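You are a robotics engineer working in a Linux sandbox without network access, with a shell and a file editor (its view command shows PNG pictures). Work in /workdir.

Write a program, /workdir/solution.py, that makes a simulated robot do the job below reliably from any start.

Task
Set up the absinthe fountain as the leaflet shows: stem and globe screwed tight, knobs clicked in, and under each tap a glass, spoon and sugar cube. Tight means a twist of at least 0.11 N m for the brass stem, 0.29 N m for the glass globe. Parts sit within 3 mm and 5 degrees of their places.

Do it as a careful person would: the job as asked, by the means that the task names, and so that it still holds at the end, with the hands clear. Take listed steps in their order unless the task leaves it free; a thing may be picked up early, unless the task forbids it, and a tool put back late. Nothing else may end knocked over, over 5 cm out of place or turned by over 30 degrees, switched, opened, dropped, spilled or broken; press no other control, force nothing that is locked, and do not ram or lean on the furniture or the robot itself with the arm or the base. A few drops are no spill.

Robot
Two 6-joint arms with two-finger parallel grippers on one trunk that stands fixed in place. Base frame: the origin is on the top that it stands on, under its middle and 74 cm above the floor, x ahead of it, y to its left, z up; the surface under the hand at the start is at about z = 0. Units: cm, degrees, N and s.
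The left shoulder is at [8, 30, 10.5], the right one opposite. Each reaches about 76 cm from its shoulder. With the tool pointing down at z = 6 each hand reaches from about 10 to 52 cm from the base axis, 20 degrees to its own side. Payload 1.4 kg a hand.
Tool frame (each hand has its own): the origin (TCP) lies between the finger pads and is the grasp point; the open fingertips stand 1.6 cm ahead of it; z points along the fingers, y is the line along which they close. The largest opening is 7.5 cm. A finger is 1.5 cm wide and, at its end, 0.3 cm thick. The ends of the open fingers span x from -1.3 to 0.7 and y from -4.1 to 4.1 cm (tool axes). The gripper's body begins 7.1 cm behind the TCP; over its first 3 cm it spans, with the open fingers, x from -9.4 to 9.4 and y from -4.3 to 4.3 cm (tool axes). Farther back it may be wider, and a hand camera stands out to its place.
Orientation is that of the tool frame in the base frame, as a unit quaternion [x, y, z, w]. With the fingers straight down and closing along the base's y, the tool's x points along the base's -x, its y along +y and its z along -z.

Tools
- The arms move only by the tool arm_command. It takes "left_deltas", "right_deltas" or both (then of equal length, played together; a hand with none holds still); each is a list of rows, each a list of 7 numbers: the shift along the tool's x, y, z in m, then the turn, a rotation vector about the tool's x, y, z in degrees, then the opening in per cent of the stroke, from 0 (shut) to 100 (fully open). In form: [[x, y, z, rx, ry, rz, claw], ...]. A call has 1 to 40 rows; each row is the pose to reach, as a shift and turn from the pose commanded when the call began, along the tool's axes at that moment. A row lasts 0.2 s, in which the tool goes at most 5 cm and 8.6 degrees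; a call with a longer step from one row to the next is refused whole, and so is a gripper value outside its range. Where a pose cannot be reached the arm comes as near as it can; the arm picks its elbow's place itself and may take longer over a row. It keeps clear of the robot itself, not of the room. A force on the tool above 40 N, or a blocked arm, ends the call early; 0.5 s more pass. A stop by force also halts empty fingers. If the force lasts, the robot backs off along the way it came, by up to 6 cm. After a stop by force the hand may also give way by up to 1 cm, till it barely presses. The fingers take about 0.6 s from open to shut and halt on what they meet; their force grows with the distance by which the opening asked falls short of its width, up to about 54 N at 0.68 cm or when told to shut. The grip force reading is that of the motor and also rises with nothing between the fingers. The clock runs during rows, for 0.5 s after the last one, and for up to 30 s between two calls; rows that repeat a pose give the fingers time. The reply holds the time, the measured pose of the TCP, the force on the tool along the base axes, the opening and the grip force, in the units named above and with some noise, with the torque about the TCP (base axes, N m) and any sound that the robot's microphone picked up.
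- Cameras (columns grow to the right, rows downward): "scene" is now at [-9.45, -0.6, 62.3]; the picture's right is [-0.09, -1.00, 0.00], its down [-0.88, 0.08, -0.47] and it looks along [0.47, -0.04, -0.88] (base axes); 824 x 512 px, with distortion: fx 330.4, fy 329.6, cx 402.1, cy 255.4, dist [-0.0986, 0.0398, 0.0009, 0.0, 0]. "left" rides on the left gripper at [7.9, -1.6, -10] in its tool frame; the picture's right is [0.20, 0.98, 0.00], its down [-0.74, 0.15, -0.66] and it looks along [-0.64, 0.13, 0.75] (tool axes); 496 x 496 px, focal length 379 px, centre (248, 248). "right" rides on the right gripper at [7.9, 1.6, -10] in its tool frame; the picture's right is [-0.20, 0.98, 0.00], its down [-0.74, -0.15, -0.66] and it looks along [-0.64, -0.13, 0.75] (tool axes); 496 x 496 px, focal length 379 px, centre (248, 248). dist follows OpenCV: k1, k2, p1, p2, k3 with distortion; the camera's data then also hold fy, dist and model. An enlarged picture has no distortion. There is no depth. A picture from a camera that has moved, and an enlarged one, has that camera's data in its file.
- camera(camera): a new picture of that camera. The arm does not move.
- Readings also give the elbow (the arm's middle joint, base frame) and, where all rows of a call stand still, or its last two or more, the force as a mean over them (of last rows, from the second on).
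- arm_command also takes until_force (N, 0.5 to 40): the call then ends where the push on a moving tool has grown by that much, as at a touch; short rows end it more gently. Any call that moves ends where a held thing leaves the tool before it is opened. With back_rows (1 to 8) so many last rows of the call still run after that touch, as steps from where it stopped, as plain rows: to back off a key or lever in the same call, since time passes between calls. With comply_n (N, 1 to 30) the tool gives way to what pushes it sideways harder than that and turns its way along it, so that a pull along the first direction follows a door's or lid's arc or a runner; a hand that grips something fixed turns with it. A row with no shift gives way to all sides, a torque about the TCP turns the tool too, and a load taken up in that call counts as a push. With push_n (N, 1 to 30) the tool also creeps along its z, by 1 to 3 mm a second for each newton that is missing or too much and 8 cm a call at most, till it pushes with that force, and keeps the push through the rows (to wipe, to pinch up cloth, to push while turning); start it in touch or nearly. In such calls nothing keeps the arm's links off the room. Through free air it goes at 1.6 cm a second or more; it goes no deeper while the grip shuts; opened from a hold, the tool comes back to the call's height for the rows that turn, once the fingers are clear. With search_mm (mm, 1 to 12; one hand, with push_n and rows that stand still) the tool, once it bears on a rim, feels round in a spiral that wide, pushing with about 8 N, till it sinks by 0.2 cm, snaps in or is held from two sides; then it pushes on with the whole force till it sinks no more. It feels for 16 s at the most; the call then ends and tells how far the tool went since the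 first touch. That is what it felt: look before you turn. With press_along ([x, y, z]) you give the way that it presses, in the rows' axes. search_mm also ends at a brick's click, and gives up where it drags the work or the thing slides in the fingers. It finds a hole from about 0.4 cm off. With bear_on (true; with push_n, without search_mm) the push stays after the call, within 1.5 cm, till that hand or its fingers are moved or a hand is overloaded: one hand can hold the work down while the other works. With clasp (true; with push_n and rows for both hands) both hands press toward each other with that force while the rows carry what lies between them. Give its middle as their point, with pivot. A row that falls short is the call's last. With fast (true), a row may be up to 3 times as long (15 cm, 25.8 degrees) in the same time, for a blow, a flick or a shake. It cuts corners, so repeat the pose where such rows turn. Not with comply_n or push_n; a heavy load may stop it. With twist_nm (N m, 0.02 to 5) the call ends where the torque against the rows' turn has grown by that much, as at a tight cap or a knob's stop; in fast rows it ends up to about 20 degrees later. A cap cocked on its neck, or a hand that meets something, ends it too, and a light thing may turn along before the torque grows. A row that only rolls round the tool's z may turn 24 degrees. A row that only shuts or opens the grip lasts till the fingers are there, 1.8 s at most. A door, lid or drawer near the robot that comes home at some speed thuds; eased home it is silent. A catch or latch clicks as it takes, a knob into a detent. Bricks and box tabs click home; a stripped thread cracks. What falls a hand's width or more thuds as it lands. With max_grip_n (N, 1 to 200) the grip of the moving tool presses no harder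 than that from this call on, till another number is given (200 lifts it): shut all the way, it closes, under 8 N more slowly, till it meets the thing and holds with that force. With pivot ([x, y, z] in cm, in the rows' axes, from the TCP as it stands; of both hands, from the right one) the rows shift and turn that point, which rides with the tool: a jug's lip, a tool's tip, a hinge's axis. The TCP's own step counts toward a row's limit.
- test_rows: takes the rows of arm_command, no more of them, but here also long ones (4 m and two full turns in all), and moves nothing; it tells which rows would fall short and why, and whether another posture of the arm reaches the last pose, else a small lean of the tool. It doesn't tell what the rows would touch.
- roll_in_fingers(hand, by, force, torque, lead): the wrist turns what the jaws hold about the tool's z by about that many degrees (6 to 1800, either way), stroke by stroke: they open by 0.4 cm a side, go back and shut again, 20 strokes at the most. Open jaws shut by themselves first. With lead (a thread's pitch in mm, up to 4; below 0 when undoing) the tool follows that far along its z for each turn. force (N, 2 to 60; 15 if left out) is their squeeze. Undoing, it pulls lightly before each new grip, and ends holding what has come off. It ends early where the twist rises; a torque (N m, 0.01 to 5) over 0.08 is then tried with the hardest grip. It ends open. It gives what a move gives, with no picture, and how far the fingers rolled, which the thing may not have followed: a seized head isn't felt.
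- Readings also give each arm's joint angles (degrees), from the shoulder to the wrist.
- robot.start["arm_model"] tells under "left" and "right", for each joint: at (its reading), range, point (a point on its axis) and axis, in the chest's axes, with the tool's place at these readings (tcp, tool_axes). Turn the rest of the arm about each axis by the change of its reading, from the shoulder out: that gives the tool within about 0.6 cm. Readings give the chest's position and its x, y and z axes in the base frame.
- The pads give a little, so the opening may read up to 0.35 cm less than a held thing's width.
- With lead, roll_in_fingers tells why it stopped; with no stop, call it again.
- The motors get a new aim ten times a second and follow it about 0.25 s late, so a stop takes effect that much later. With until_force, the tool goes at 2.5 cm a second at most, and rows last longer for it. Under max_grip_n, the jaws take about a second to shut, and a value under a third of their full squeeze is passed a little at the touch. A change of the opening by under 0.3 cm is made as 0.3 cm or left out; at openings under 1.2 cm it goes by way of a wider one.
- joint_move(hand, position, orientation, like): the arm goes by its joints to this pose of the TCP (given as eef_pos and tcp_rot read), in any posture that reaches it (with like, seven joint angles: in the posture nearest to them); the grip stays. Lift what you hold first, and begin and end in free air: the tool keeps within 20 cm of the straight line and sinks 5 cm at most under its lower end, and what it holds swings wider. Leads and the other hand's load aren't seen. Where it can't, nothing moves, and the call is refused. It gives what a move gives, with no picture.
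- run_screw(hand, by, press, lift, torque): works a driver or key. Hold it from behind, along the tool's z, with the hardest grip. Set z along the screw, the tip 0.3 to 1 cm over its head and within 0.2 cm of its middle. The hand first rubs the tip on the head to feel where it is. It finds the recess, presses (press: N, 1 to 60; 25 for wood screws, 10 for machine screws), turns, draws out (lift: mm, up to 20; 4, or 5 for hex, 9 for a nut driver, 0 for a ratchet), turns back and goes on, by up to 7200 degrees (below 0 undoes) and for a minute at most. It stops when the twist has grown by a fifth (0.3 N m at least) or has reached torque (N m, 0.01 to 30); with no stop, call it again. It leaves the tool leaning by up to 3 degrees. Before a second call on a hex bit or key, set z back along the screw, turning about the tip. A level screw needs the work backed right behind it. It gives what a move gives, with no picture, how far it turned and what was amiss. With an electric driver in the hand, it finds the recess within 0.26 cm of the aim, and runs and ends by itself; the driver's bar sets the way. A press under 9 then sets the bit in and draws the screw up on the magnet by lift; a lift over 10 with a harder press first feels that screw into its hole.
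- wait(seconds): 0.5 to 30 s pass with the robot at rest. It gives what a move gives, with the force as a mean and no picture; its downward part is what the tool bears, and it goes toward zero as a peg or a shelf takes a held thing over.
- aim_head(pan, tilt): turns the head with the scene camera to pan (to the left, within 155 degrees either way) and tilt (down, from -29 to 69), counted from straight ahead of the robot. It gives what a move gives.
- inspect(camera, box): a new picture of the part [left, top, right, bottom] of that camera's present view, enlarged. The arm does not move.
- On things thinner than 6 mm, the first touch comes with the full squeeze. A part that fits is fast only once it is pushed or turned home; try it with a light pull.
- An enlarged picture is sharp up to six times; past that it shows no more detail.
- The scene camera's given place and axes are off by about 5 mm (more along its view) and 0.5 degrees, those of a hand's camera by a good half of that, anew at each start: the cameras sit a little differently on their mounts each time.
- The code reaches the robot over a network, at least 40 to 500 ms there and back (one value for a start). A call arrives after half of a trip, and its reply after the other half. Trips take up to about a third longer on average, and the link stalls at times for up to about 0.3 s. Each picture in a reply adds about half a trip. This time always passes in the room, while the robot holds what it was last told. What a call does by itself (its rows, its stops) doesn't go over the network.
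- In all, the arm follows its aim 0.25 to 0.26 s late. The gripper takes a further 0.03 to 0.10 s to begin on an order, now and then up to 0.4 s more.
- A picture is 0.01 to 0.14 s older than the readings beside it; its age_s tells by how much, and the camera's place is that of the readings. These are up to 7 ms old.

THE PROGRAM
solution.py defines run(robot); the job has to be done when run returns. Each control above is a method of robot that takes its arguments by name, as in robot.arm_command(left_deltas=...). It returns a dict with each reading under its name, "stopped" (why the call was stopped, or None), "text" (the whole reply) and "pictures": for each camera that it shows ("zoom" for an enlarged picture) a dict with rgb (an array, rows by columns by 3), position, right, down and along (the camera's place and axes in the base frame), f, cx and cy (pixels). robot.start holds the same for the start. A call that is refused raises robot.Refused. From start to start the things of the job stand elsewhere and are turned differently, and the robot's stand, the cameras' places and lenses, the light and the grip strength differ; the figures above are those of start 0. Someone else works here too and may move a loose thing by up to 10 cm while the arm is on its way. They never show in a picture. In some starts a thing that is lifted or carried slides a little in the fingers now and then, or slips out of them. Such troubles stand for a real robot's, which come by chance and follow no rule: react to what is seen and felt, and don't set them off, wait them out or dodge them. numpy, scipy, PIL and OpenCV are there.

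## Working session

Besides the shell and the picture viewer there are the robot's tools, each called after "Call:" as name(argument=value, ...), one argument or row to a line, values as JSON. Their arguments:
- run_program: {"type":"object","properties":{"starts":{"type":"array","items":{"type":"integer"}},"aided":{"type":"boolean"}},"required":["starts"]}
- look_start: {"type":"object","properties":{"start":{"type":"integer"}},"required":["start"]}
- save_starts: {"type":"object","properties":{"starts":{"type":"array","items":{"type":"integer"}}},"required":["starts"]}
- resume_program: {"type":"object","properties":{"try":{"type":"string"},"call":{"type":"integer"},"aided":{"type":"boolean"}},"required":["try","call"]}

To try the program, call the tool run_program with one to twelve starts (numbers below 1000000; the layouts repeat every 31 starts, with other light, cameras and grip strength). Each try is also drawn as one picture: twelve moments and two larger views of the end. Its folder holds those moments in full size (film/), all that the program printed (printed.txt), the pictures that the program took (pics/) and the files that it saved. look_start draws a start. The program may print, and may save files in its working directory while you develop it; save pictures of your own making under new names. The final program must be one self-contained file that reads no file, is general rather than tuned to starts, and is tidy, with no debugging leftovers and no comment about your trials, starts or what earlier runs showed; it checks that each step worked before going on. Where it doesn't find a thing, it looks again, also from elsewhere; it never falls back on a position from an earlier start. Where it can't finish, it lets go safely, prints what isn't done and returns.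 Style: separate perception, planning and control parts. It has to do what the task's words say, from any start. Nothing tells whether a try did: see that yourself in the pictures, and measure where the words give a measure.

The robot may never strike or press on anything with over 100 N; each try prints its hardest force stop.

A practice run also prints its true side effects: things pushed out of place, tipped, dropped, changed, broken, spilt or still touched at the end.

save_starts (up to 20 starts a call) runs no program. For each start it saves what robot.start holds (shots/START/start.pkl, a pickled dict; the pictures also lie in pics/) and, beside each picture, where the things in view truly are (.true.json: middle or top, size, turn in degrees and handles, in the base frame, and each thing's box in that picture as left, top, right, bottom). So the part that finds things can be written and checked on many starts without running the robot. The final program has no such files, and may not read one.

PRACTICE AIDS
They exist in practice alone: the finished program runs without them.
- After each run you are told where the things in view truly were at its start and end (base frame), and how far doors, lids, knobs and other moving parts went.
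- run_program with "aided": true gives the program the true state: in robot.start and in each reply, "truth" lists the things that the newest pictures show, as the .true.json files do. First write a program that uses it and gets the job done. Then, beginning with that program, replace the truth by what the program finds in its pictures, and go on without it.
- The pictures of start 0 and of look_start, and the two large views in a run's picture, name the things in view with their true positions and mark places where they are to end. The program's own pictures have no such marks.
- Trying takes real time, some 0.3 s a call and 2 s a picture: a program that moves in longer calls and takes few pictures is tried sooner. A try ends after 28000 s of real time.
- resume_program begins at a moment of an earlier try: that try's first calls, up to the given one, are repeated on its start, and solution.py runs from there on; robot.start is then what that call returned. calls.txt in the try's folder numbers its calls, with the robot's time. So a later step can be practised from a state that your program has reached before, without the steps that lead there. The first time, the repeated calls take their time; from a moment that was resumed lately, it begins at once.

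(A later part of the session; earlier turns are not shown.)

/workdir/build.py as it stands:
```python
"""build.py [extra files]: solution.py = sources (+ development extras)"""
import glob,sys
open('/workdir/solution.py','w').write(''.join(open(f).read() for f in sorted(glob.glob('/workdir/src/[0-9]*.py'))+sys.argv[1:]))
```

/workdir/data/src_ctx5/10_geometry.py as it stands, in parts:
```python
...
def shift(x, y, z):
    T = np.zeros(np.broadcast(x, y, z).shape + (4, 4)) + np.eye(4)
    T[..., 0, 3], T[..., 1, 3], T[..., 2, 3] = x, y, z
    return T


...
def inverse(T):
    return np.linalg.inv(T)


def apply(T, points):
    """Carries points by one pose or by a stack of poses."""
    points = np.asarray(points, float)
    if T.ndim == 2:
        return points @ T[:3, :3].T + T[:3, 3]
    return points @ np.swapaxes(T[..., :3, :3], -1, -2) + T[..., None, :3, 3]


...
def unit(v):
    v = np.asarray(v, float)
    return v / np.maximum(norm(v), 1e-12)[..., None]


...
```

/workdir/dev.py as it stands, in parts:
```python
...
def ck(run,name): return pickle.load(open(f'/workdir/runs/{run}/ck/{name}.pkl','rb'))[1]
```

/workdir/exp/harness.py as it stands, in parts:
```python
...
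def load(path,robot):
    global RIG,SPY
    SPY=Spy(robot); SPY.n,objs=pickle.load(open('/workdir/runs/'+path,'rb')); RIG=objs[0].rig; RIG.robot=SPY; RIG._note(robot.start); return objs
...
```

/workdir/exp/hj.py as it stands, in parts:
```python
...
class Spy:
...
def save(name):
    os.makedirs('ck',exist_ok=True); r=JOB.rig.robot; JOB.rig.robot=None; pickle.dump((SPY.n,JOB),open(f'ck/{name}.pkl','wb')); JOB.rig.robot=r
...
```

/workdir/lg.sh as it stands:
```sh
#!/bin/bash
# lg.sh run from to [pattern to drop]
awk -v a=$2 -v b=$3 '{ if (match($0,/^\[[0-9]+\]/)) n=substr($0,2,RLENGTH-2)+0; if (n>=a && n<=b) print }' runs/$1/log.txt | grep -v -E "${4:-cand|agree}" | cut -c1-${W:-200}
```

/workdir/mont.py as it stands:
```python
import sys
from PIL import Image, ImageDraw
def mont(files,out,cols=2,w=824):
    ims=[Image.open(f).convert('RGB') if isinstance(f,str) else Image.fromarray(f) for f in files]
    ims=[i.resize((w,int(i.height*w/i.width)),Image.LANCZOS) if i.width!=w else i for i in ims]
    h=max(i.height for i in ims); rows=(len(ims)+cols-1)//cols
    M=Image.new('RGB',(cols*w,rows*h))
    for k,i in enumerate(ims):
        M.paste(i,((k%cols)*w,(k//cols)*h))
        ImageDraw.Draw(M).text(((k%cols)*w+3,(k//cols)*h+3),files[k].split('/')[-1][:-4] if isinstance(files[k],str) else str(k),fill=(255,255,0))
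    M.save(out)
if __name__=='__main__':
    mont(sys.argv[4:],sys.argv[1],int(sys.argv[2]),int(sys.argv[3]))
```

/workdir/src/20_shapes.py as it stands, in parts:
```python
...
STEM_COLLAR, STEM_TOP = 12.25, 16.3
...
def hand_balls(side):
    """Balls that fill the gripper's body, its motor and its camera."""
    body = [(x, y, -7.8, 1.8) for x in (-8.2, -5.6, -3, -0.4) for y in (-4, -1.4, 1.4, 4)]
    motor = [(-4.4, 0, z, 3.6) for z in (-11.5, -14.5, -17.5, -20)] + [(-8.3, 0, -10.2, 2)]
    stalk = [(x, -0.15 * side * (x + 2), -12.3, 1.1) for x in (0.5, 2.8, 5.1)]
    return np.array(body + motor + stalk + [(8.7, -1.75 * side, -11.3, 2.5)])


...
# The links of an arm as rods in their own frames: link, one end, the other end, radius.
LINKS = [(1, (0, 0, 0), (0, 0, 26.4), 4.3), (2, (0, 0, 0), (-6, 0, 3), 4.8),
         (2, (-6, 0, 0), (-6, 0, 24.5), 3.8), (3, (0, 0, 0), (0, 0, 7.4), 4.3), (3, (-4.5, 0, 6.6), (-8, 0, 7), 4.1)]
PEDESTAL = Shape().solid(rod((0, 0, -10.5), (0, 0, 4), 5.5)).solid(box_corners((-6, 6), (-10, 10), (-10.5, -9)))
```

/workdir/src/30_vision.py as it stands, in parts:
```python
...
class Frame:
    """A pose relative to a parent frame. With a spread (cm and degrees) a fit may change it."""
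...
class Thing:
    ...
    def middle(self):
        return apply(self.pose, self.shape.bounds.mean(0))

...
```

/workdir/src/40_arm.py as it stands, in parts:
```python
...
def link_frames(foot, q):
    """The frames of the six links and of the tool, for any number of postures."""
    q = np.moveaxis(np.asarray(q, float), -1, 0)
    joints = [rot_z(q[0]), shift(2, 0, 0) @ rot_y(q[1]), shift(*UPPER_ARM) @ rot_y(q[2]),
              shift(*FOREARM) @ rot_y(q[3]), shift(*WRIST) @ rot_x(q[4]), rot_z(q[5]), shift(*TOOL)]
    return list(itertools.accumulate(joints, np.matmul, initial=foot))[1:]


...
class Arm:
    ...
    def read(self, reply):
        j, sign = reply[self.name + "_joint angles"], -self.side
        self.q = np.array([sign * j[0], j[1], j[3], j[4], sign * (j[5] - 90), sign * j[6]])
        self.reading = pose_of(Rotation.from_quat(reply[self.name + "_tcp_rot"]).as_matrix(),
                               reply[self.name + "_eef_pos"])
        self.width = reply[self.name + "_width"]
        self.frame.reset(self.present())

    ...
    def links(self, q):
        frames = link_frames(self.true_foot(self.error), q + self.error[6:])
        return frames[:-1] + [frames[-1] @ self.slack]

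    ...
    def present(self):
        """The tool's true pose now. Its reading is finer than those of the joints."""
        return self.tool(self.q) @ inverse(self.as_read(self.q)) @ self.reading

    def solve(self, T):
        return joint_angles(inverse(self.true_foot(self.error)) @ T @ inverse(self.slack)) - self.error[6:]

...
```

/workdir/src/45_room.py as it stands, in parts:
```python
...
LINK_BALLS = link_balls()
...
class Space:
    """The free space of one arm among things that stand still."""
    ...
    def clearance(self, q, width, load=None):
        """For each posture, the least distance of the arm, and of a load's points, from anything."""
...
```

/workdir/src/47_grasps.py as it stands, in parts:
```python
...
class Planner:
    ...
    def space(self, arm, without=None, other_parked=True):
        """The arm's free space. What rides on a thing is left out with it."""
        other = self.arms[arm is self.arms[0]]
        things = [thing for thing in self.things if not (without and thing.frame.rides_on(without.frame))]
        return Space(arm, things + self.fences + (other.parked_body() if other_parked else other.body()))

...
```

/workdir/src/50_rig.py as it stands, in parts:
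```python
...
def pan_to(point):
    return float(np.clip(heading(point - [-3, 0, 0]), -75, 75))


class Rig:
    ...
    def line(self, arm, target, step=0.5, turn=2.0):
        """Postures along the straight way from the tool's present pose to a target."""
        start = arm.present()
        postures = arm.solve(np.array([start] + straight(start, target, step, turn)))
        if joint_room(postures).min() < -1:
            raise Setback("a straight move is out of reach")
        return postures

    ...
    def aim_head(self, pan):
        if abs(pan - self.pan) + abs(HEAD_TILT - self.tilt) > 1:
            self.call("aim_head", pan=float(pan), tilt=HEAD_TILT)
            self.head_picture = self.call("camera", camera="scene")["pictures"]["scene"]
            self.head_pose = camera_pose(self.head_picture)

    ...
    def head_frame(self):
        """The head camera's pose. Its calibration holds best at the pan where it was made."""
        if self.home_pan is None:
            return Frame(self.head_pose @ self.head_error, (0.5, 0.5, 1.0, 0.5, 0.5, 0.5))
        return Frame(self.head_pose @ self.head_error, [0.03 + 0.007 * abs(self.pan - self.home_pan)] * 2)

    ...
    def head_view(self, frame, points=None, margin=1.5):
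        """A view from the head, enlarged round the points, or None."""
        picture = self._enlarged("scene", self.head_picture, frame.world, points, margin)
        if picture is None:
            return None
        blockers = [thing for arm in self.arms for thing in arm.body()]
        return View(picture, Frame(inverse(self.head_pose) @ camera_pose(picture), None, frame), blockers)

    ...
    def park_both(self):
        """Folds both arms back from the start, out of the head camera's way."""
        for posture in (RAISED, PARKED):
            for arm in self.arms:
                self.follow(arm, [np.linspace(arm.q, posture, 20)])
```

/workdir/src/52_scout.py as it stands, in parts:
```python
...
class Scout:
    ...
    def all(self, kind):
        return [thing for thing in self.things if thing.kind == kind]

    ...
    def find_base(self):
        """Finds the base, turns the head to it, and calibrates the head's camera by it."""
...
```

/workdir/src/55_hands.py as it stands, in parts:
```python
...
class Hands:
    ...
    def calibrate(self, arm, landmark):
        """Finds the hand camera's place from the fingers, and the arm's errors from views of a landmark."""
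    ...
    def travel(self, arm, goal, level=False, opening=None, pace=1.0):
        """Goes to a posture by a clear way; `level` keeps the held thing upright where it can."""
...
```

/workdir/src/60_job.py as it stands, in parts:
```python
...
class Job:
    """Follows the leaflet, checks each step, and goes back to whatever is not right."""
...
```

```bash
cd /workdir; grep -n -B6 -A3 -E "right forearm leant|out of reach" runs/04[0-3]*/log.txt | grep -v -E "agree|cand" | cut -c1-260 | head -60
```

```text
runs/042_start0/log.txt-372-[381]    fit 0.1s cube 0.85/0.74 mv 0.02,0.2;
runs/042_start0/log.txt-374-[381] == PLACE cube cpu 60
runs/042_start0/log.txt-375-[381]   ^ at fill>insert>bring
runs/042_start0/log.txt-376-[381] SETBACK no way was found to bring the cube to its place
runs/042_start0/log.txt-377-[381] rise right 3.00
runs/042_start0/log.txt:378:[382] NOTE ['the right forearm leant on something, up to 6 N']
runs/042_start0/log.txt-379-[384]    fit 0.1s cube 0.79/0.74 mv 0.03,0.1; tool [ 0.02 -0.01  0.02  0.04 -0.04  0.01]
runs/042_start0/log.txt-381-[384]    fit 0.1s cube 0.78/0.75 mv 0.02,0.3;
--
runs/042_start5/log.txt-682-        crossarm [0.02 0.02 0.02]0.7 TRUE [-0.    0.   -0.05]-1.0t0
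runs/042_start5/log.txt-683-[582] == PLACE knob cpu 92
runs/042_start5/log.txt-684-[582] park left
runs/042_start5/log.txt-685-[583] take knob[ 46.2 -11.8   0.9] right tilt 86 at [-1.   0.   2.8]
runs/042_start5/log.txt-686-[583] reach knob[ 46.2 -11.8   0.9] right tilt 86 at [-1.   0.   2.8] 
runs/042_start5/log.txt-687-[588]    fit 0.4s knob 0.82/0.83 mv 0.33,0.4; tool [-0.01 -0.03  0.18 -0.09 -0.33  0.01]
runs/042_start5/log.txt:688:[598] NOTE ['right hand out of reach, approached as far as the arm can: row 1 (row 1: joint 4 at its end (1 is at the shoulder); short by 0.5 cm and 2.0 degrees)']
runs/042_start5/log.txt:689:[599] NOTE ['right hand out of reach, approached as far as the arm can: row 1 (row 1: joint 4 at its end (1 is at the shoulder); short by 0.9 cm and 2.0 degrees)']
runs/042_start5/log.txt:690:[600] NOTE ['right hand out of reach, approached as far as the arm can: row 1 (row 1: joint 4 at its end (1 is at the shoulder); short by 0.5 cm and 2.0 degrees)']
runs/042_start5/log.txt-691-[602]    fit 0.3s knob 0.81/0.84 mv 0.27,2.2; tool [-0.02  0.    0.   -0.01 -0.1   0.2 ]
runs/042_start5/log.txt-693-[602]    fit 0.1s knob 0.81/0.84 mv 0.04,0.5;
```

```bash
cd /workdir; cat > exp/c1.py <<'E'
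from dev import *
J=ck('042_start0','0381x'); arm=J.rig.arms[1]
print(arm.q, arm.present()[:3,3], [ (t.kind,t.middle.round(0)) for t in J.things])
q = arm.solve(shift(0, 0, np.arange(0, 3.1, 0.5)) @ arm.present())
print(q)
sp=J.planner.space(arm,arm.held,False)
print(sp.clearance(q,arm.width))
for t in sp.things:
    c=Space(arm,[t]).clearance(q,arm.width)
    if c.min()<2.5: print(t.kind,c)
E
./py exp/c1.py; ls runs/042_start0/pics | grep -E "^38[0-9]" | head -20
```

```text
[38.4 52.9 36.1 75.2  5.2  8.6] [46.04 -0.98  7.88] [('base', array([ 25., -12.,   3.])), ('leaflet', array([65., -9., 13.])), ('dish', array([45.,  1.,  0.])), ('block', array([ 41., -32.,   1.])), ('globe', array([32., 12.,  6.])), ('glass', array([19., -4.,  7.])), ('glass', array([ 30., -20.,   7.])), ('stem', array([ 25., -12.,  12.])), ('crossarm', array([ 20., -43.,   2.])), ('lid', array([45., 15.,  2.])), ('spoon', array([ 32., -19.,  12.])), ('spoon', array([21., -2., 12.])), ('cube', array([ 30., -20.,  13.])), ('cube', array([46., -1.,  7.])), ('knob', array([ 34., -42.,   1.])), ('knob', array([43., -8.,  1.])), ('rest', array([ 47., -19.,   1.]))]
[[38.36 52.76 36.31 74.99  5.21  8.61]
 [38.35 53.51 33.73 76.82  5.2   8.61]
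 [38.35 54.48 30.7  78.87  5.2   8.6 ]
 [38.34 55.82 26.95 81.29  5.2   8.59]
 [38.33 58.   21.47 84.59  5.2   8.58]
 [38.32   nan   nan   nan  5.2   8.57]
 [38.31   nan   nan   nan  5.2   8.57]]
[ 1.77  1.57  1.3   0.93 -9.   -9.   -9.  ]
base [ 3.5  3.5  3.5  3.5 -9.  -9.  -9. ]
leaflet [ 3.5  3.5  3.5  3.5 -9.  -9.  -9. ]
dish [ 3.5  3.5  3.5  3.5 -9.  -9.  -9. ]
block [ 3.5  3.5  3.5  3.5 -9.  -9.  -9. ]
globe [ 3.5  3.5  3.5  3.5 -9.  -9.  -9. ]
glass [ 3.5  3.5  3.5  3.5 -9.  -9.  -9. ]
glass [ 3.5  3.5  3.5  3.5 -9.  -9.  -9. ]
stem [ 1.77  1.57  1.3   0.93 -9.   -9.   -9.  ]
crossarm [ 3.5  3.5  3.5  3.5 -9.  -9.  -9. ]
lid [ 3.5  3.5  3.5  3.5 -9.  -9.  -9. ]
spoon [ 3.5  3.5  3.5  3.5 -9.  -9.  -9. ]
spoon [ 3.5  3.5  3.5  3.5 -9.  -9.  -9. ]
cube [ 3.5  3.5  3.5  3.5 -9.  -9.  -9. ]
knob [ 3.5  3.5  3.5  3.5 -9.  -9.  -9. ]
knob [ 3.5  3.5  3.5  3.5 -9.  -9.  -9. ]
rest [ 3.5  3.5  3.5  3.5 -9.  -9.  -9. ]
fence [ 3.5  3.5  3.5  3.5 -9.  -9.  -9. ]
fence [ 3.5  3.5  3.5  3.5 -9.  -9.  -9. ]
fence [ 3.5  3.5  3.5  3.5 -9.  -9.  -9. ]
fence [ 3.5  3.5  3.5  3.5 -9.  -9.  -9. ]
palm [ 3.5  3.5  3.5  3.5 -9.  -9.  -9. ]
lens mount [ 3.5  3.5  3.5  3.5 -9.  -9.  -9. ]
fingers [ 3.5  3.5  3.5  3.5 -9.  -9.  -9. ]
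link [ 3.5  3.5  3.5  3.5 -9.  -9.  -9. ]
link [ 3.5  3.5  3.5  3.5 -9.  -9.  -9. ]
link [ 3.5  3.5  3.5  3.5 -9.  -9.  -9. ]
link [ 3.5  3.5  3.5  3.5 -9.  -9.  -9. ]
pedestal [ 3.5  3.5  3.5  3.5 -9.  -9.  -9. ]
pole [ 3.5  3.5  3.5  3.5 -9.  -9.  -9. ]
387_zoom.json
387_zoom.png
388_right.json
388_right.png
```

```bash
cd /workdir; ls runs/042_start0/ck | tail -20 | tr '\n' ' '; ./lg.sh 042_start0 381 400 | head -40; cat > exp/c1.py <<'E'
from dev import *
import glob
for f in sorted(glob.glob('runs/042_start0/ck/*'))[-8:]:
    J=pickle.load(open(f,'rb'))[1]; arm=J.rig.arms[1]
    stem=J.scout.all('stem')[0]
    print(f,arm.q, arm.present()[:3,3], Space(arm,[stem]).clearance(arm.q,arm.width), arm.error)
E
./py exp/c1.py
```

```text
0244.pkl 0281.pkl 0306.pkl 0333.pkl 0369.pkl 0378x.pkl 0381.pkl 0381x.pkl 0384.pkl 0384x.pkl 0386.pkl 0386x.pkl 0388.pkl 0388x.pkl 0390.pkl 0390x.pkl 0392.pkl 0392x.pkl 0394.pkl 0394x.pkl [381]    fit 0.1s cube 0.84/0.75 mv 0.07,0.4; tool [-0.04  0.   -0.02  0.03 -0.08  0.05]
[381]    fit 0.1s cube 0.85/0.74 mv 0.02,0.2;
[381] == PLACE cube cpu 60
[381]   ^ at fill>insert>bring
[381] SETBACK no way was found to bring the cube to its place
[381] rise right 3.00
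[382] NOTE ['the right forearm leant on something, up to 6 N']
[384]    fit 0.1s cube 0.79/0.74 mv 0.03,0.1; tool [ 0.02 -0.01  0.02  0.04 -0.04  0.01]
[384]    fit 0.1s cube 0.78/0.75 mv 0.02,0.3;
[384] == PLACE cube cpu 61
[384]   ^ at fill>insert>bring
[384] SETBACK no way was found to bring the cube to its place
[384] rise right 3.00
[386]    fit 0.2s cube 0.79/0.74 mv 0.02,0.1; tool [ 0.02 -0.01  0.02  0.05 -0.01  0.04]
[386]    fit 0.1s cube 0.79/0.75 mv 0.02,0.3;
[386] == PLACE cube cpu 63
[386]   ^ at fill>insert>bring
[386] SETBACK no way was found to bring the cube to its place
[386] rise right 3.00
[388]    fit 0.1s cube 0.78/0.73 mv 0.01,0.1; tool [ 0.01 -0.01  0.01  0.03 -0.03  0.04]
[388]    fit 0.1s cube 0.79/0.74 mv 0.01,0.4;
[388] == PLACE cube cpu 64
[388]   ^ at fill>insert>bring
[388] SETBACK no way was found to bring the cube to its place
[388] rise right 3.00
[390]    fit 0.1s cube 0.80/0.75 mv 0.02,0.1; tool [ 0.01 -0.01  0.01  0.05 -0.01  0.07]
[390]    fit 0.1s cube 0.80/0.75 mv 0.01,0.0;
[390] == PLACE cube cpu 66
[390]   ^ at fill>insert>bring
[390] SETBACK no way was found to bring the cube to its place
[390] rise right 3.00
[392]    fit 0.1s cube 0.79/0.75 mv 0.02,0.2; tool [ 0.01 -0.01  0.02  0.07 -0.05  0.06]
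[392]    fit 0.1s cube 0.80/0.75 mv 0.01,0.1;
[392] == PLACE cube cpu 67
[392]   ^ at fill>insert>bring
[392] SETBACK no way was found to bring the cube to its place
[392] rise right 3.00
[394]    fit 0.1s cube 0.80/0.74 mv 0.02,0.2; tool [ 0.01 -0.01  0.01  0.06 -0.08  0.05]
[394]    fit 0.1s cube 0.80/0.73 mv 0.01,0.2;
[394] == PLACE cube cpu 69
runs/042_start0/ck/0388.pkl [38.3 54.9 29.7 79.4  5.2  8.6] [46.08 -1.    8.91] [1.18] [ 1.41 -0.52  0.04 -0.57 -0.64 -0.28 -1.07  0.94  0.11  2.79 -3.85  1.38]
runs/042_start0/ck/0388x.pkl [38.3 54.9 29.7 79.4  5.2  8.6] [46.08 -1.    8.91] [1.18] [ 1.41 -0.52  0.04 -0.57 -0.64 -0.28 -1.07  0.94  0.11  2.79 -3.85  1.38]
runs/042_start0/ck/0390.pkl [38.3 54.9 29.7 79.4  5.2  8.6] [46.08 -1.01  8.91] [1.17] [ 1.41 -0.52  0.04 -0.57 -0.64 -0.28 -1.07  0.94  0.1   2.8  -3.84  1.39]
runs/042_start0/ck/0390x.pkl [38.3 54.9 29.7 79.4  5.2  8.6] [46.08 -1.01  8.91] [1.17] [ 1.41 -0.52  0.04 -0.57 -0.64 -0.28 -1.07  0.94  0.1   2.8  -3.84  1.39]
runs/042_start0/ck/0392.pkl [38.3 54.9 29.7 79.4  5.2  8.6] [46.08 -1.01  8.9 ] [1.17] [ 1.41 -0.52  0.03 -0.57 -0.64 -0.28 -1.07  0.95  0.09  2.8  -3.82  1.41]
runs/042_start0/ck/0392x.pkl [38.3 54.9 29.7 79.4  5.2  8.6] [46.08 -1.01  8.9 ] [1.17] [ 1.41 -0.52  0.03 -0.57 -0.64 -0.28 -1.07  0.95  0.09  2.8  -3.82  1.41]
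runs/042_start0/ck/0394.pkl [38.3 54.9 29.7 79.4  5.2  8.6] [46.09 -1.01  8.9 ] [1.16] [ 1.4  -0.52  0.03 -0.57 -0.64 -0.28 -1.07  0.95  0.08  2.8  -3.81  1.42]
runs/042_start0/ck/0394x.pkl [38.3 54.9 29.7 79.4  5.2  8.6] [46.09 -1.01  8.9 ] [1.16] [ 1.4  -0.52  0.03 -0.57 -0.64 -0.28 -1.07  0.95  0.08  2.8  -3.81  1.42]
```

```bash
cd /workdir; cat > exp/c1.py <<'E'
from dev import *
import glob
J=ck('042_start0','0388'); arm=J.rig.arms[1]
stem=J.scout.all('stem')[0]
F=arm.links(arm.q)
for k in (1,2,3):
    print(k,apply(inverse(F[k]),apply(stem.pose,[[0,0,STEM_TOP],[0,0,STEM_COLLAR]])))
print('start 2')
for f in sorted(glob.glob('runs/042_start2/ck/*x.pkl')):
    J=pickle.load(open(f,'rb'))[1]; arm=J.rig.arms[0]
    ca=J.scout.all('crossarm')[0]; F=arm.links(arm.q)
    sp=Space(arm,[t for t in J.things if t is not arm.held])
    print(f,arm.q,sp.clearance(arm.q,arm.width))
    P=apply(ca.pose,[[9.8,0,1.2],[7.5,0,2.4],[0,0,4],[-7.5,0,2.4],[-9.8,0,1.2]])
    print(apply(inverse(F[2]),P).ravel(),'\n',apply(inverse(F[3]),P).ravel())
E
./py exp/c1.py; cat runs/042_start0/printed.txt | tail -5; ls runs/042_start0 runs/042_start0/film
```

```text
1 [[ 4.79  4.41 24.47]
 [ 8.14  4.5  22.19]]
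2 [[5.12 4.41 0.71]
 [9.15 4.5  0.39]]
3 [[25.08  4.41  7.78]
 [25.95  4.5  11.74]]
start 2
runs/042_start2/ck/0191x.pkl [ 30.2 -29.5 123.8  75.2  20.4  75.7] [1.71]
[ 31.59 -46.11   9.89  30.48 -48.02   8.53  29.18 -54.25   4.25  31.07 -60.48   0.21  32.35 -62.4   -0.98] 
 [ 22.85 -46.11  33.23  23.92 -48.02  31.84  27.79 -54.25  29.59  32.16 -60.48  30.5   33.61 -62.4   31.48]
runs/042_start2/ck/0240x.pkl [36.4 31.8 79.3 80.1  0.6 -5.8] [1.92]
[ 38.91 -45.31 -11.25  38.32 -47.08 -13.05  38.56 -52.85 -18.1   41.79 -58.6  -22.    43.44 -60.37 -22.95] 
 [ 41.77 -45.31  39.37  43.47 -47.08  38.53  48.51 -52.85  38.05  52.83 -58.6   40.69  53.99 -60.37  42.19]
runs/042_start2/ck/0460x.pkl [-67.2  28.8  63.6  41.  -10.5 -12.6] [3.5]
[17.94  5.1  32.07 16.17  4.2  33.74 12.61  1.14 39.8  12.12 -2.1  46.73 12.65 -3.14 49.05] 
 [12.51  5.1  21.77 10.08  4.2  21.8   3.35  1.14 23.86 -1.7  -2.1  28.63 -2.87 -3.14 30.7 ]
runs/042_start2/ck/0579x.pkl [-45.7  -2.9 127.3  46.3   0.8 -31.7] [-2.24]
[ 2.38 11.54 30.77  0.52  9.8  31.29 -3.62  4.1  34.31 -5.14 -1.64 39.15 -5.03 -3.41 41.05] 
 [  0.89  11.54  10.43  -0.74   9.8    9.39  -5.75   4.1    8.29 -10.38  -1.64  10.38 -11.72  -3.41  11.72]
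runs/042_start2/ck/0588x.pkl [-45.7  -3.1 127.5  46.3   0.7 -32. ] [-2.19]
[ 2.37 11.53 30.8   0.51  9.79 31.33 -3.63  4.09 34.35 -5.14 -1.65 39.2  -5.02 -3.43 41.09] 
 [  0.84  11.53  10.44  -0.78   9.79   9.4   -5.79   4.09   8.31 -10.42  -1.65  10.4  -11.76  -3.43  11.75]
runs/042_start2/ck/0597x.pkl [-45.4  -3.  127.   47.4   1.2 -31.9] [-2.1]
[ 2.59 11.39 30.79  0.75  9.65 31.32 -3.35  3.92 34.35 -4.81 -1.85 39.19 -4.67 -3.63 41.07] 
 [  0.8   11.39  10.62  -0.8    9.65   9.56  -5.77   3.92   8.41 -10.4   -1.85  10.45 -11.74  -3.63  11.77]
runs/042_start2/ck/0606x.pkl [-45.6  -3.2 127.3  46.6   1.1 -32. ] [-2.1]
[ 2.52 11.47 30.83  0.67  9.73 31.36 -3.45  4.02 34.41 -4.93 -1.73 39.26 -4.79 -3.5  41.15] 
 [  0.87  11.47  10.58  -0.75   9.73   9.54  -5.75   4.02   8.46 -10.37  -1.73  10.55 -11.7   -3.5   11.9 ]
runs/042_start2/ck/0615x.pkl [-45.4  -3.  127.   46.8   1.4 -31.7] [-2.06]
[ 2.61 11.38 30.79  0.77  9.63 31.32 -3.33  3.91 34.36 -4.79 -1.86 39.19 -4.65 -3.64 41.08] 
 [  0.93  11.38  10.62  -0.68   9.63   9.58  -5.67   3.91   8.49 -10.27  -1.86  10.58 -11.59  -3.64  11.92]
runs/042_start2/ck/0624x.pkl [-45.2  -2.4 127.2  46.9   1.8 -31.6] [-2.16]
[ 2.33 11.29 30.64  0.48  9.54 31.14 -3.65  3.8  34.1  -5.16 -1.99 38.9  -5.05 -3.77 40.78] 
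 [  0.85  11.29  10.31  -0.75   9.54   9.25  -5.7    3.8    8.08 -10.31  -1.99  10.09 -11.65  -3.77  11.42]
runs/042_start2/ck/0632x.pkl [-45.3  -2.5 127.7  47.7   2.1 -31.8] [-2.17]
[ 2.11 11.33 30.68  0.25  9.59 31.17 -3.91  3.86 34.11 -5.46 -1.92 38.91 -5.36 -3.7  40.79] 
 [  0.53  11.33  10.18  -1.04   9.59   9.08  -5.98   3.86   7.81 -10.64  -1.92   9.73 -12.01  -3.7   11.03]
runs/042_start2/ck/0640x.pkl [-45.5  -2.9 128.6  46.9   2.5 -31.6] [-2.11]
[ 1.78 11.39 30.79 -0.08  9.65 31.27 -4.27  3.94 34.2  -5.87 -1.82 39.   -5.79 -3.6  40.89] 
 [  0.39  11.39  10.    -1.2    9.65   8.92  -6.16   3.94   7.69 -10.83  -1.82   9.64 -12.2   -3.6   10.95]
Setback: no way was found to bring the cube to its place
[394]   ^ at fill>insert>bring
Not done: cube, crossarm, knob, knob, globe, lid

END calls 396 real 691s cpu 72s sim None
runs/042_start0:
calls.txt
ck
film
film.png
fits
log.txt
pics
printed.txt
solution.py

runs/042_start0/film:
00_0s.png
01_30s.png
02_60s.png
03_104s.png
04_150s.png
05_220s.png
06_262s.png
07_377s.png
08_517s.png
09_620s.png
10_729s.png
11_851s.png
```

```bash
cd /workdir; cat exp/w1.py; tail -3 runs/042_start0/calls.txt | cut -c1-200; grep -n "^38[2-8]" runs/042_start0/calls.txt | cut -c1-200
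```

```text
def run(robot):
    global SPY,JOB
    SPY=Spy(robot); JOB=J=Job(SPY); rig=J.rig; rig.park_both(); J.scout.find_base(); arm=rig.arms[1]; J.hands.calibrate(arm,J.base); out=[]
    for q in ([40,10,80,60,0,0],[70,20,60,80,0,0],[70,20,60,10,0,0],[30,5,90,0,60,0],[30,5,90,0,-60,0],[50,-10,110,40,0,90],[50,20,90,-70,0,0],[85,35,40,85,0,-90]):
        q=np.array(q,float)
        try: J.hands.travel(arm,q)
        except Setback as e: print(q,e); continue
        fr=arm.links(arm.q); rig.aim_head(pan_to(fr[4][:3,3])); F=Frame(rig.head_frame().pose); V=rig.head_view(F,np.array([f[:3,3] for f in fr[3:]]),9)
        if V: out.append((V.rgb,V.frame.world,V.f,V.centre,fr))
    pickle.dump(out,open('wrist.pkl','wb'))
394 847.5 s camera
395 849.7 s inspect
396 850.3 s camera
382:382 831.8 s arm_command
383:383 832.2 s inspect
384:384 833.0 s camera
385:385 835.2 s inspect
386:386 836.0 s camera
387:387 838.3 s inspect
388:388 839.0 s camera
```

View /workdir/runs/042_start0/film/11_851s.png

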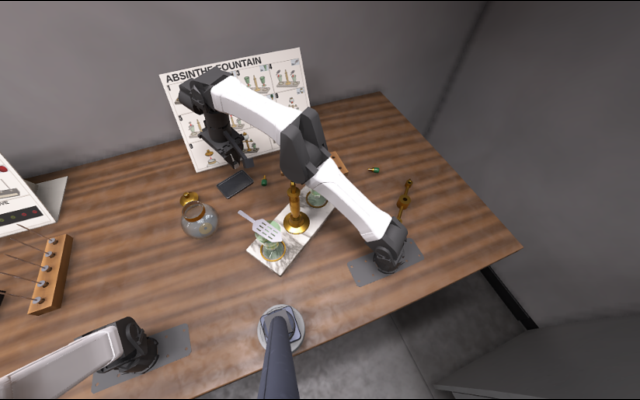

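```bash
cd /workdir; cat > exp/w2.py <<'E'
def run(robot):
    global SPY,JOB
    SPY=Spy(robot); JOB=J=Job(SPY); rig=J.rig; rig.park_both(); J.scout.find_base(); arm=rig.arms[1]; J.hands.calibrate(arm,J.base); out=[]
    for q in ([38,55,30,60,0,0],[0,55,30,40,0,0],[-30,55,30,40,0,0],[0,20,90,20,0,0],[0,-20,110,30,0,0],[-60,20,60,30,0,0],[70,50,30,20,0,0],[0,0,30,60,0,0]):
        q=np.array(q,float)
        try: J.hands.travel(arm,q)
        except Setback as e: print(q,e); continue
        fr=arm.links(arm.q); rig.aim_head(pan_to(fr[2][:3,3])); F=Frame(rig.head_frame().pose); V=rig.head_view(F,np.array([f[:3,3] for f in fr[1:4]]),7)
        if V: out.append((V.rgb,V.frame.world,V.f,V.centre,fr))
    pickle.dump(out,open('wrist.pkl','wb'))
E
python build.py exp/hj.py exp/w2.py; ls exp | tr '\n' ' '; grep -l wrist.pkl exp/*
```

```text
c1.py c2.py c3.py c4.py c5.py c6.py d1.py d2.py e1.py e10.py e11.py e12.py e13.py e14.py e15.py e16.py e17.py e18.py e19.py e2.py e3.py e4.py e5.py e6.py e7.py e8.py e9.py f1.py f2.py f3.py f4.py f5.py f6.py feas1.py feas2.py feas3.py g1.py g2.py g3.py h1.py harness.py hj.py m1.py m2.py m3.py shapefit.py sv.py v2.py v3.py v4.py v5.py w1.py w2.py why.py world.py exp/w1.py
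exp/w2.py
```

Call:
run_program(
  starts=[3],
)

```text
start 3: the program ran to its end; ended at 95 s after 45 calls; force stops 0; side effects: none; picture: runs/044_start3/film.png
truly, at the start (base frame, cm): marble base middle [32.7, -6.1, 2.6], turned -89.0 degrees; brass crossarm middle [34.8, -46.6, 1.5], turned 7.0 degrees; brass lid middle [36.7, 31.8, 1.9], turned 31.0 degrees; absinthe glass middle [25.1, 15.1, 5.0], turned 17.0 degrees; slotted spoon middle [42.9, -18.2, 1.7], turned 5.0 degrees; sugar cube middle [44.8, -0.2, 1.2], turned -83.0 degrees; absinthe glass middle [25.8, 34.2, 5.0], turned 7.0 degrees; slotted spoon middle [48.7, -17.7, 1.7], turned 5.0 degrees; sugar cube middle [45.8, -4.5, 1.2], turned -73.0 degrees; brass stem middle [22.6, -20.9, 1.5], turned 87.0 degrees; green tap knob middle [15.5, -10.3, 0.9], turned -121.0 degrees; green tap knob middle [26.3, -35.9, 0.9], turned -55.0 degrees; glass globe middle [45.7, 15.4, 5.6], turned 15.0 degrees; small wooden block middle [40.5, -31.5, 1.0], turned 0.0 degrees; spoon rest middle [45.7, -16.6, 0.8], turned -85.0 degrees; pick block middle [33.5, 51.0, 1.3], turned 0.0 degrees
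truly, at the end (base frame, cm): marble base middle [32.7, -6.1, 2.6], turned -89.0 degrees; brass crossarm middle [34.8, -46.6, 1.5], turned 7.0 degrees; brass lid middle [36.7, 31.8, 1.9], turned 31.0 degrees; slotted spoon middle [42.9, -18.2, 1.7], turned 5.0 degrees; sugar cube middle [44.8, -0.2, 1.2], turned -83.0 degrees; slotted spoon middle [48.7, -17.7, 1.7], turned 5.0 degrees; sugar cube middle [45.8, -4.5, 1.2], turned -73.0 degrees; brass stem middle [22.6, -20.9, 1.5], turned 87.0 degrees; green tap knob middle [15.5, -10.3, 0.9], turned -121.0 degrees; green tap knob middle [26.3, -35.9, 0.9], turned -55.0 degrees; glass globe middle [45.7, 15.4, 5.6], turned 15.0 degrees
[ 0. 55. 30. 40.  0.  0.] the right arm has no clear way
[-30.  55.  30.  40.   0.   0.] the right arm has no clear way
```

```bash
cd /workdir; cat > exp/ov.py <<'E'
from dev import *
out=pickle.load(open(sys.argv[1],'rb')); ims=[]
for rgb,T,f,c,fr in out:
    m=np.zeros(rgb.shape[:2],np.uint8)
    B=[(apply(fr[l],cs),r) for l,cs,r in LINK_BALLS]+[(apply(fr[-1],hand_balls(-1)[:,:3]),hand_balls(-1)[:,3])]
    for P,R in B:
        for p,r in zip(P,R):
            S=apply(inverse(T),p+r*unit(np.random.default_rng(0).normal(size=(300,3))))
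            px=(f*S[:,:2]/S[:,2:]+c).astype(np.int32); cv2.fillConvexPoly(m,cv2.convexHull(px),255)
    im=(255*(rgb/255.)**0.6).astype(np.uint8); cv2.drawContours(im,cv2.findContours(m,cv2.RETR_LIST,cv2.CHAIN_APPROX_NONE)[0],-1,(0,255,0),1)
    for k in (2,):
        S=apply(inverse(T),apply(fr[k],[[0,-5,0],[0,5,0]])); px=(f*S[:,:2]/S[:,2:]+c).astype(int); cv2.line(im,tuple(px[0]),tuple(px[1]),(255,0,0),1)
    ims.append(im)
while len(ims)%2: ims.append(0*ims[0])
Image.fromarray(np.vstack([np.hstack(ims[i:i+2]) for i in range(0,len(ims),2)])).save('pics/ov.png')
E
./py exp/ov.py runs/044_start3/wrist.pkl
```

```text
(no output)
```

View /workdir/pics/ov.png

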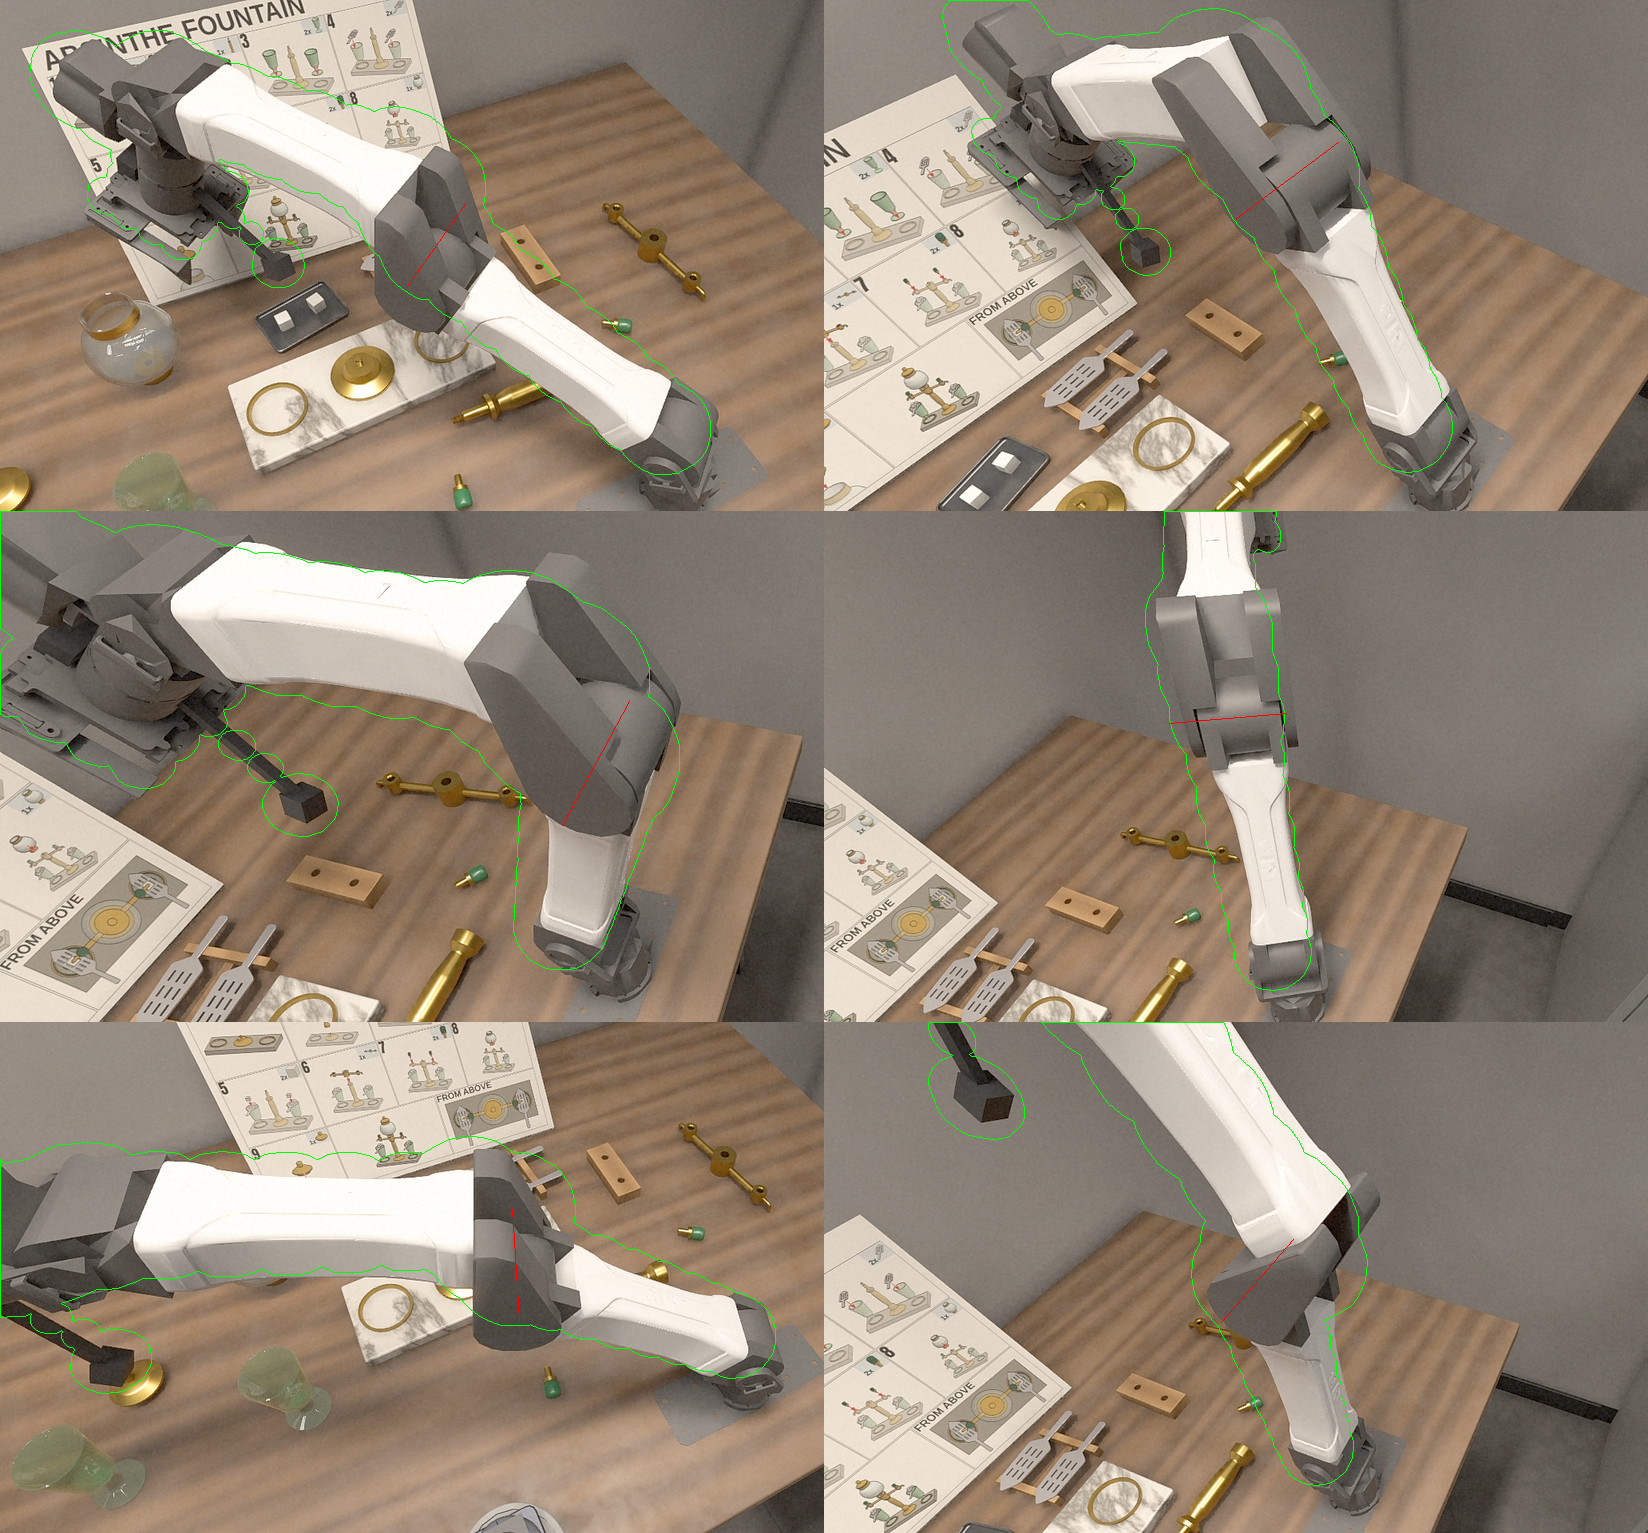

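```bash
cd /workdir; cat > exp/ov.py <<'E'
from dev import *
out=pickle.load(open(sys.argv[1],'rb')); ims=[]
Q=([38,55,30,60,0,0],[0,20,90,20,0,0],[0,-20,110,30,0,0],[-60,20,60,30,0,0],[70,50,30,20,0,0],[0,0,30,60,0,0])
for (rgb,T,f,c,fr0),q in zip(out,Q):
    fr=link_frames(shift(6,-30,10.5),np.array(q,float))
    print([ (fr0[k][:3,3]-fr[k][:3,3]).round(1) for k in (1,2,3,4,6)])
    m=np.zeros(rgb.shape[:2],np.uint8)
    B=[(apply(fr[l],cs),r) for l,cs,r in LINK_BALLS]+[(apply(fr0[-1],hand_balls(-1)[:,:3]),hand_balls(-1)[:,3])]
    for P,R in B:
        for p,r in zip(P,R):
            S=apply(inverse(T),p+r*unit(np.random.default_rng(0).normal(size=(300,3))))
            px=(f*S[:,:2]/S[:,2:]+c).astype(np.int32); cv2.fillConvexPoly(m,cv2.convexHull(px),255)
    im=(255*(rgb/255.)**0.6).astype(np.uint8); cv2.drawContours(im,cv2.findContours(m,cv2.RETR_LIST,cv2.CHAIN_APPROX_NONE)[0],-1,(0,255,0),1)
    for k in (2,):
        S=apply(inverse(T),apply(fr[k],[[0,-5,0],[0,5,0]])); px=(f*S[:,:2]/S[:,2:]+c).astype(int); cv2.line(im,tuple(px[0]),tuple(px[1]),(255,0,0),1)
    ims.append(im)
while len(ims)%2: ims.append(0*ims[0])
Image.fromarray(np.vstack([np.hstack(ims[i:i+2]) for i in range(0,len(ims),2)])).resize((1236,1152)).save('pics/ov.png')
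E
python - <<'E'
s=open('/workdir/src/20_shapes.py').read()
old=s[s.index("LINKS = ["):s.index("PEDESTAL =")]
new='''LINKS = [(1, (0, 0, 0), (0, 0, 26.4), 4.3), (2, (-6, 0, 3), (-6, 0, 24.5), 4.0),
         (2, (0, -2.6, 0), (0, 2.6, 0), 4.9), (2, (-6, -2.4, 3), (-6, 2.4, 3), 4.6),
         (3, (0, 0, 0), (0, 0, 7.4), 4.3), (3, (-4.5, 0, 6.6), (-8, 0, 7), 4.1)]
'''
open('/workdir/src/20_shapes.py','w').write(s.replace(old,new))
E
./py exp/ov.py runs/044_start3/wrist.pkl
```

```text
[array([1.5, 0.4, 0. ]), array([ 1.5,  0.6, -0.3]), array([ 1.6,  0.9, -0.8]), array([ 1.1,  0.4, -1.2]), array([ 0.3, -1.3, -1.7])]
[array([1.5, 0.3, 0. ]), array([1.2, 0.4, 0.1]), array([1.2, 0.3, 0.6]), array([1.1, 0.2, 0.5]), array([ 0.7, -0.3,  0.3])]
[array([1.5, 0.3, 0. ]), array([1.9, 0.5, 0.2]), array([2. , 0.4, 0. ]), array([ 1.7,  0.4, -0.5]), array([ 0.7, -0.3, -1.4])]
[array([1.5, 0.4, 0. ]), array([1.2, 0.5, 0.1]), array([1.1, 0.6, 0.3]), array([ 1. ,  0.7, -0.1]), array([ 0.3,  1. , -0.9])]
[array([ 1.5,  0.4, -0. ]), array([1.1, 0.2, 0.4]), array([ 0.9,  0.6, -0.5]), array([ 0.9,  0.5, -1. ]), array([ 1.3, -0.2, -2.1])]
[array([1.5, 0.4, 0. ]), array([1.7, 0.5, 0. ]), array([1.7, 0.6, 0. ]), array([ 1.7,  0.6, -0.5]), array([ 1.3, -0. , -1.6])]
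```

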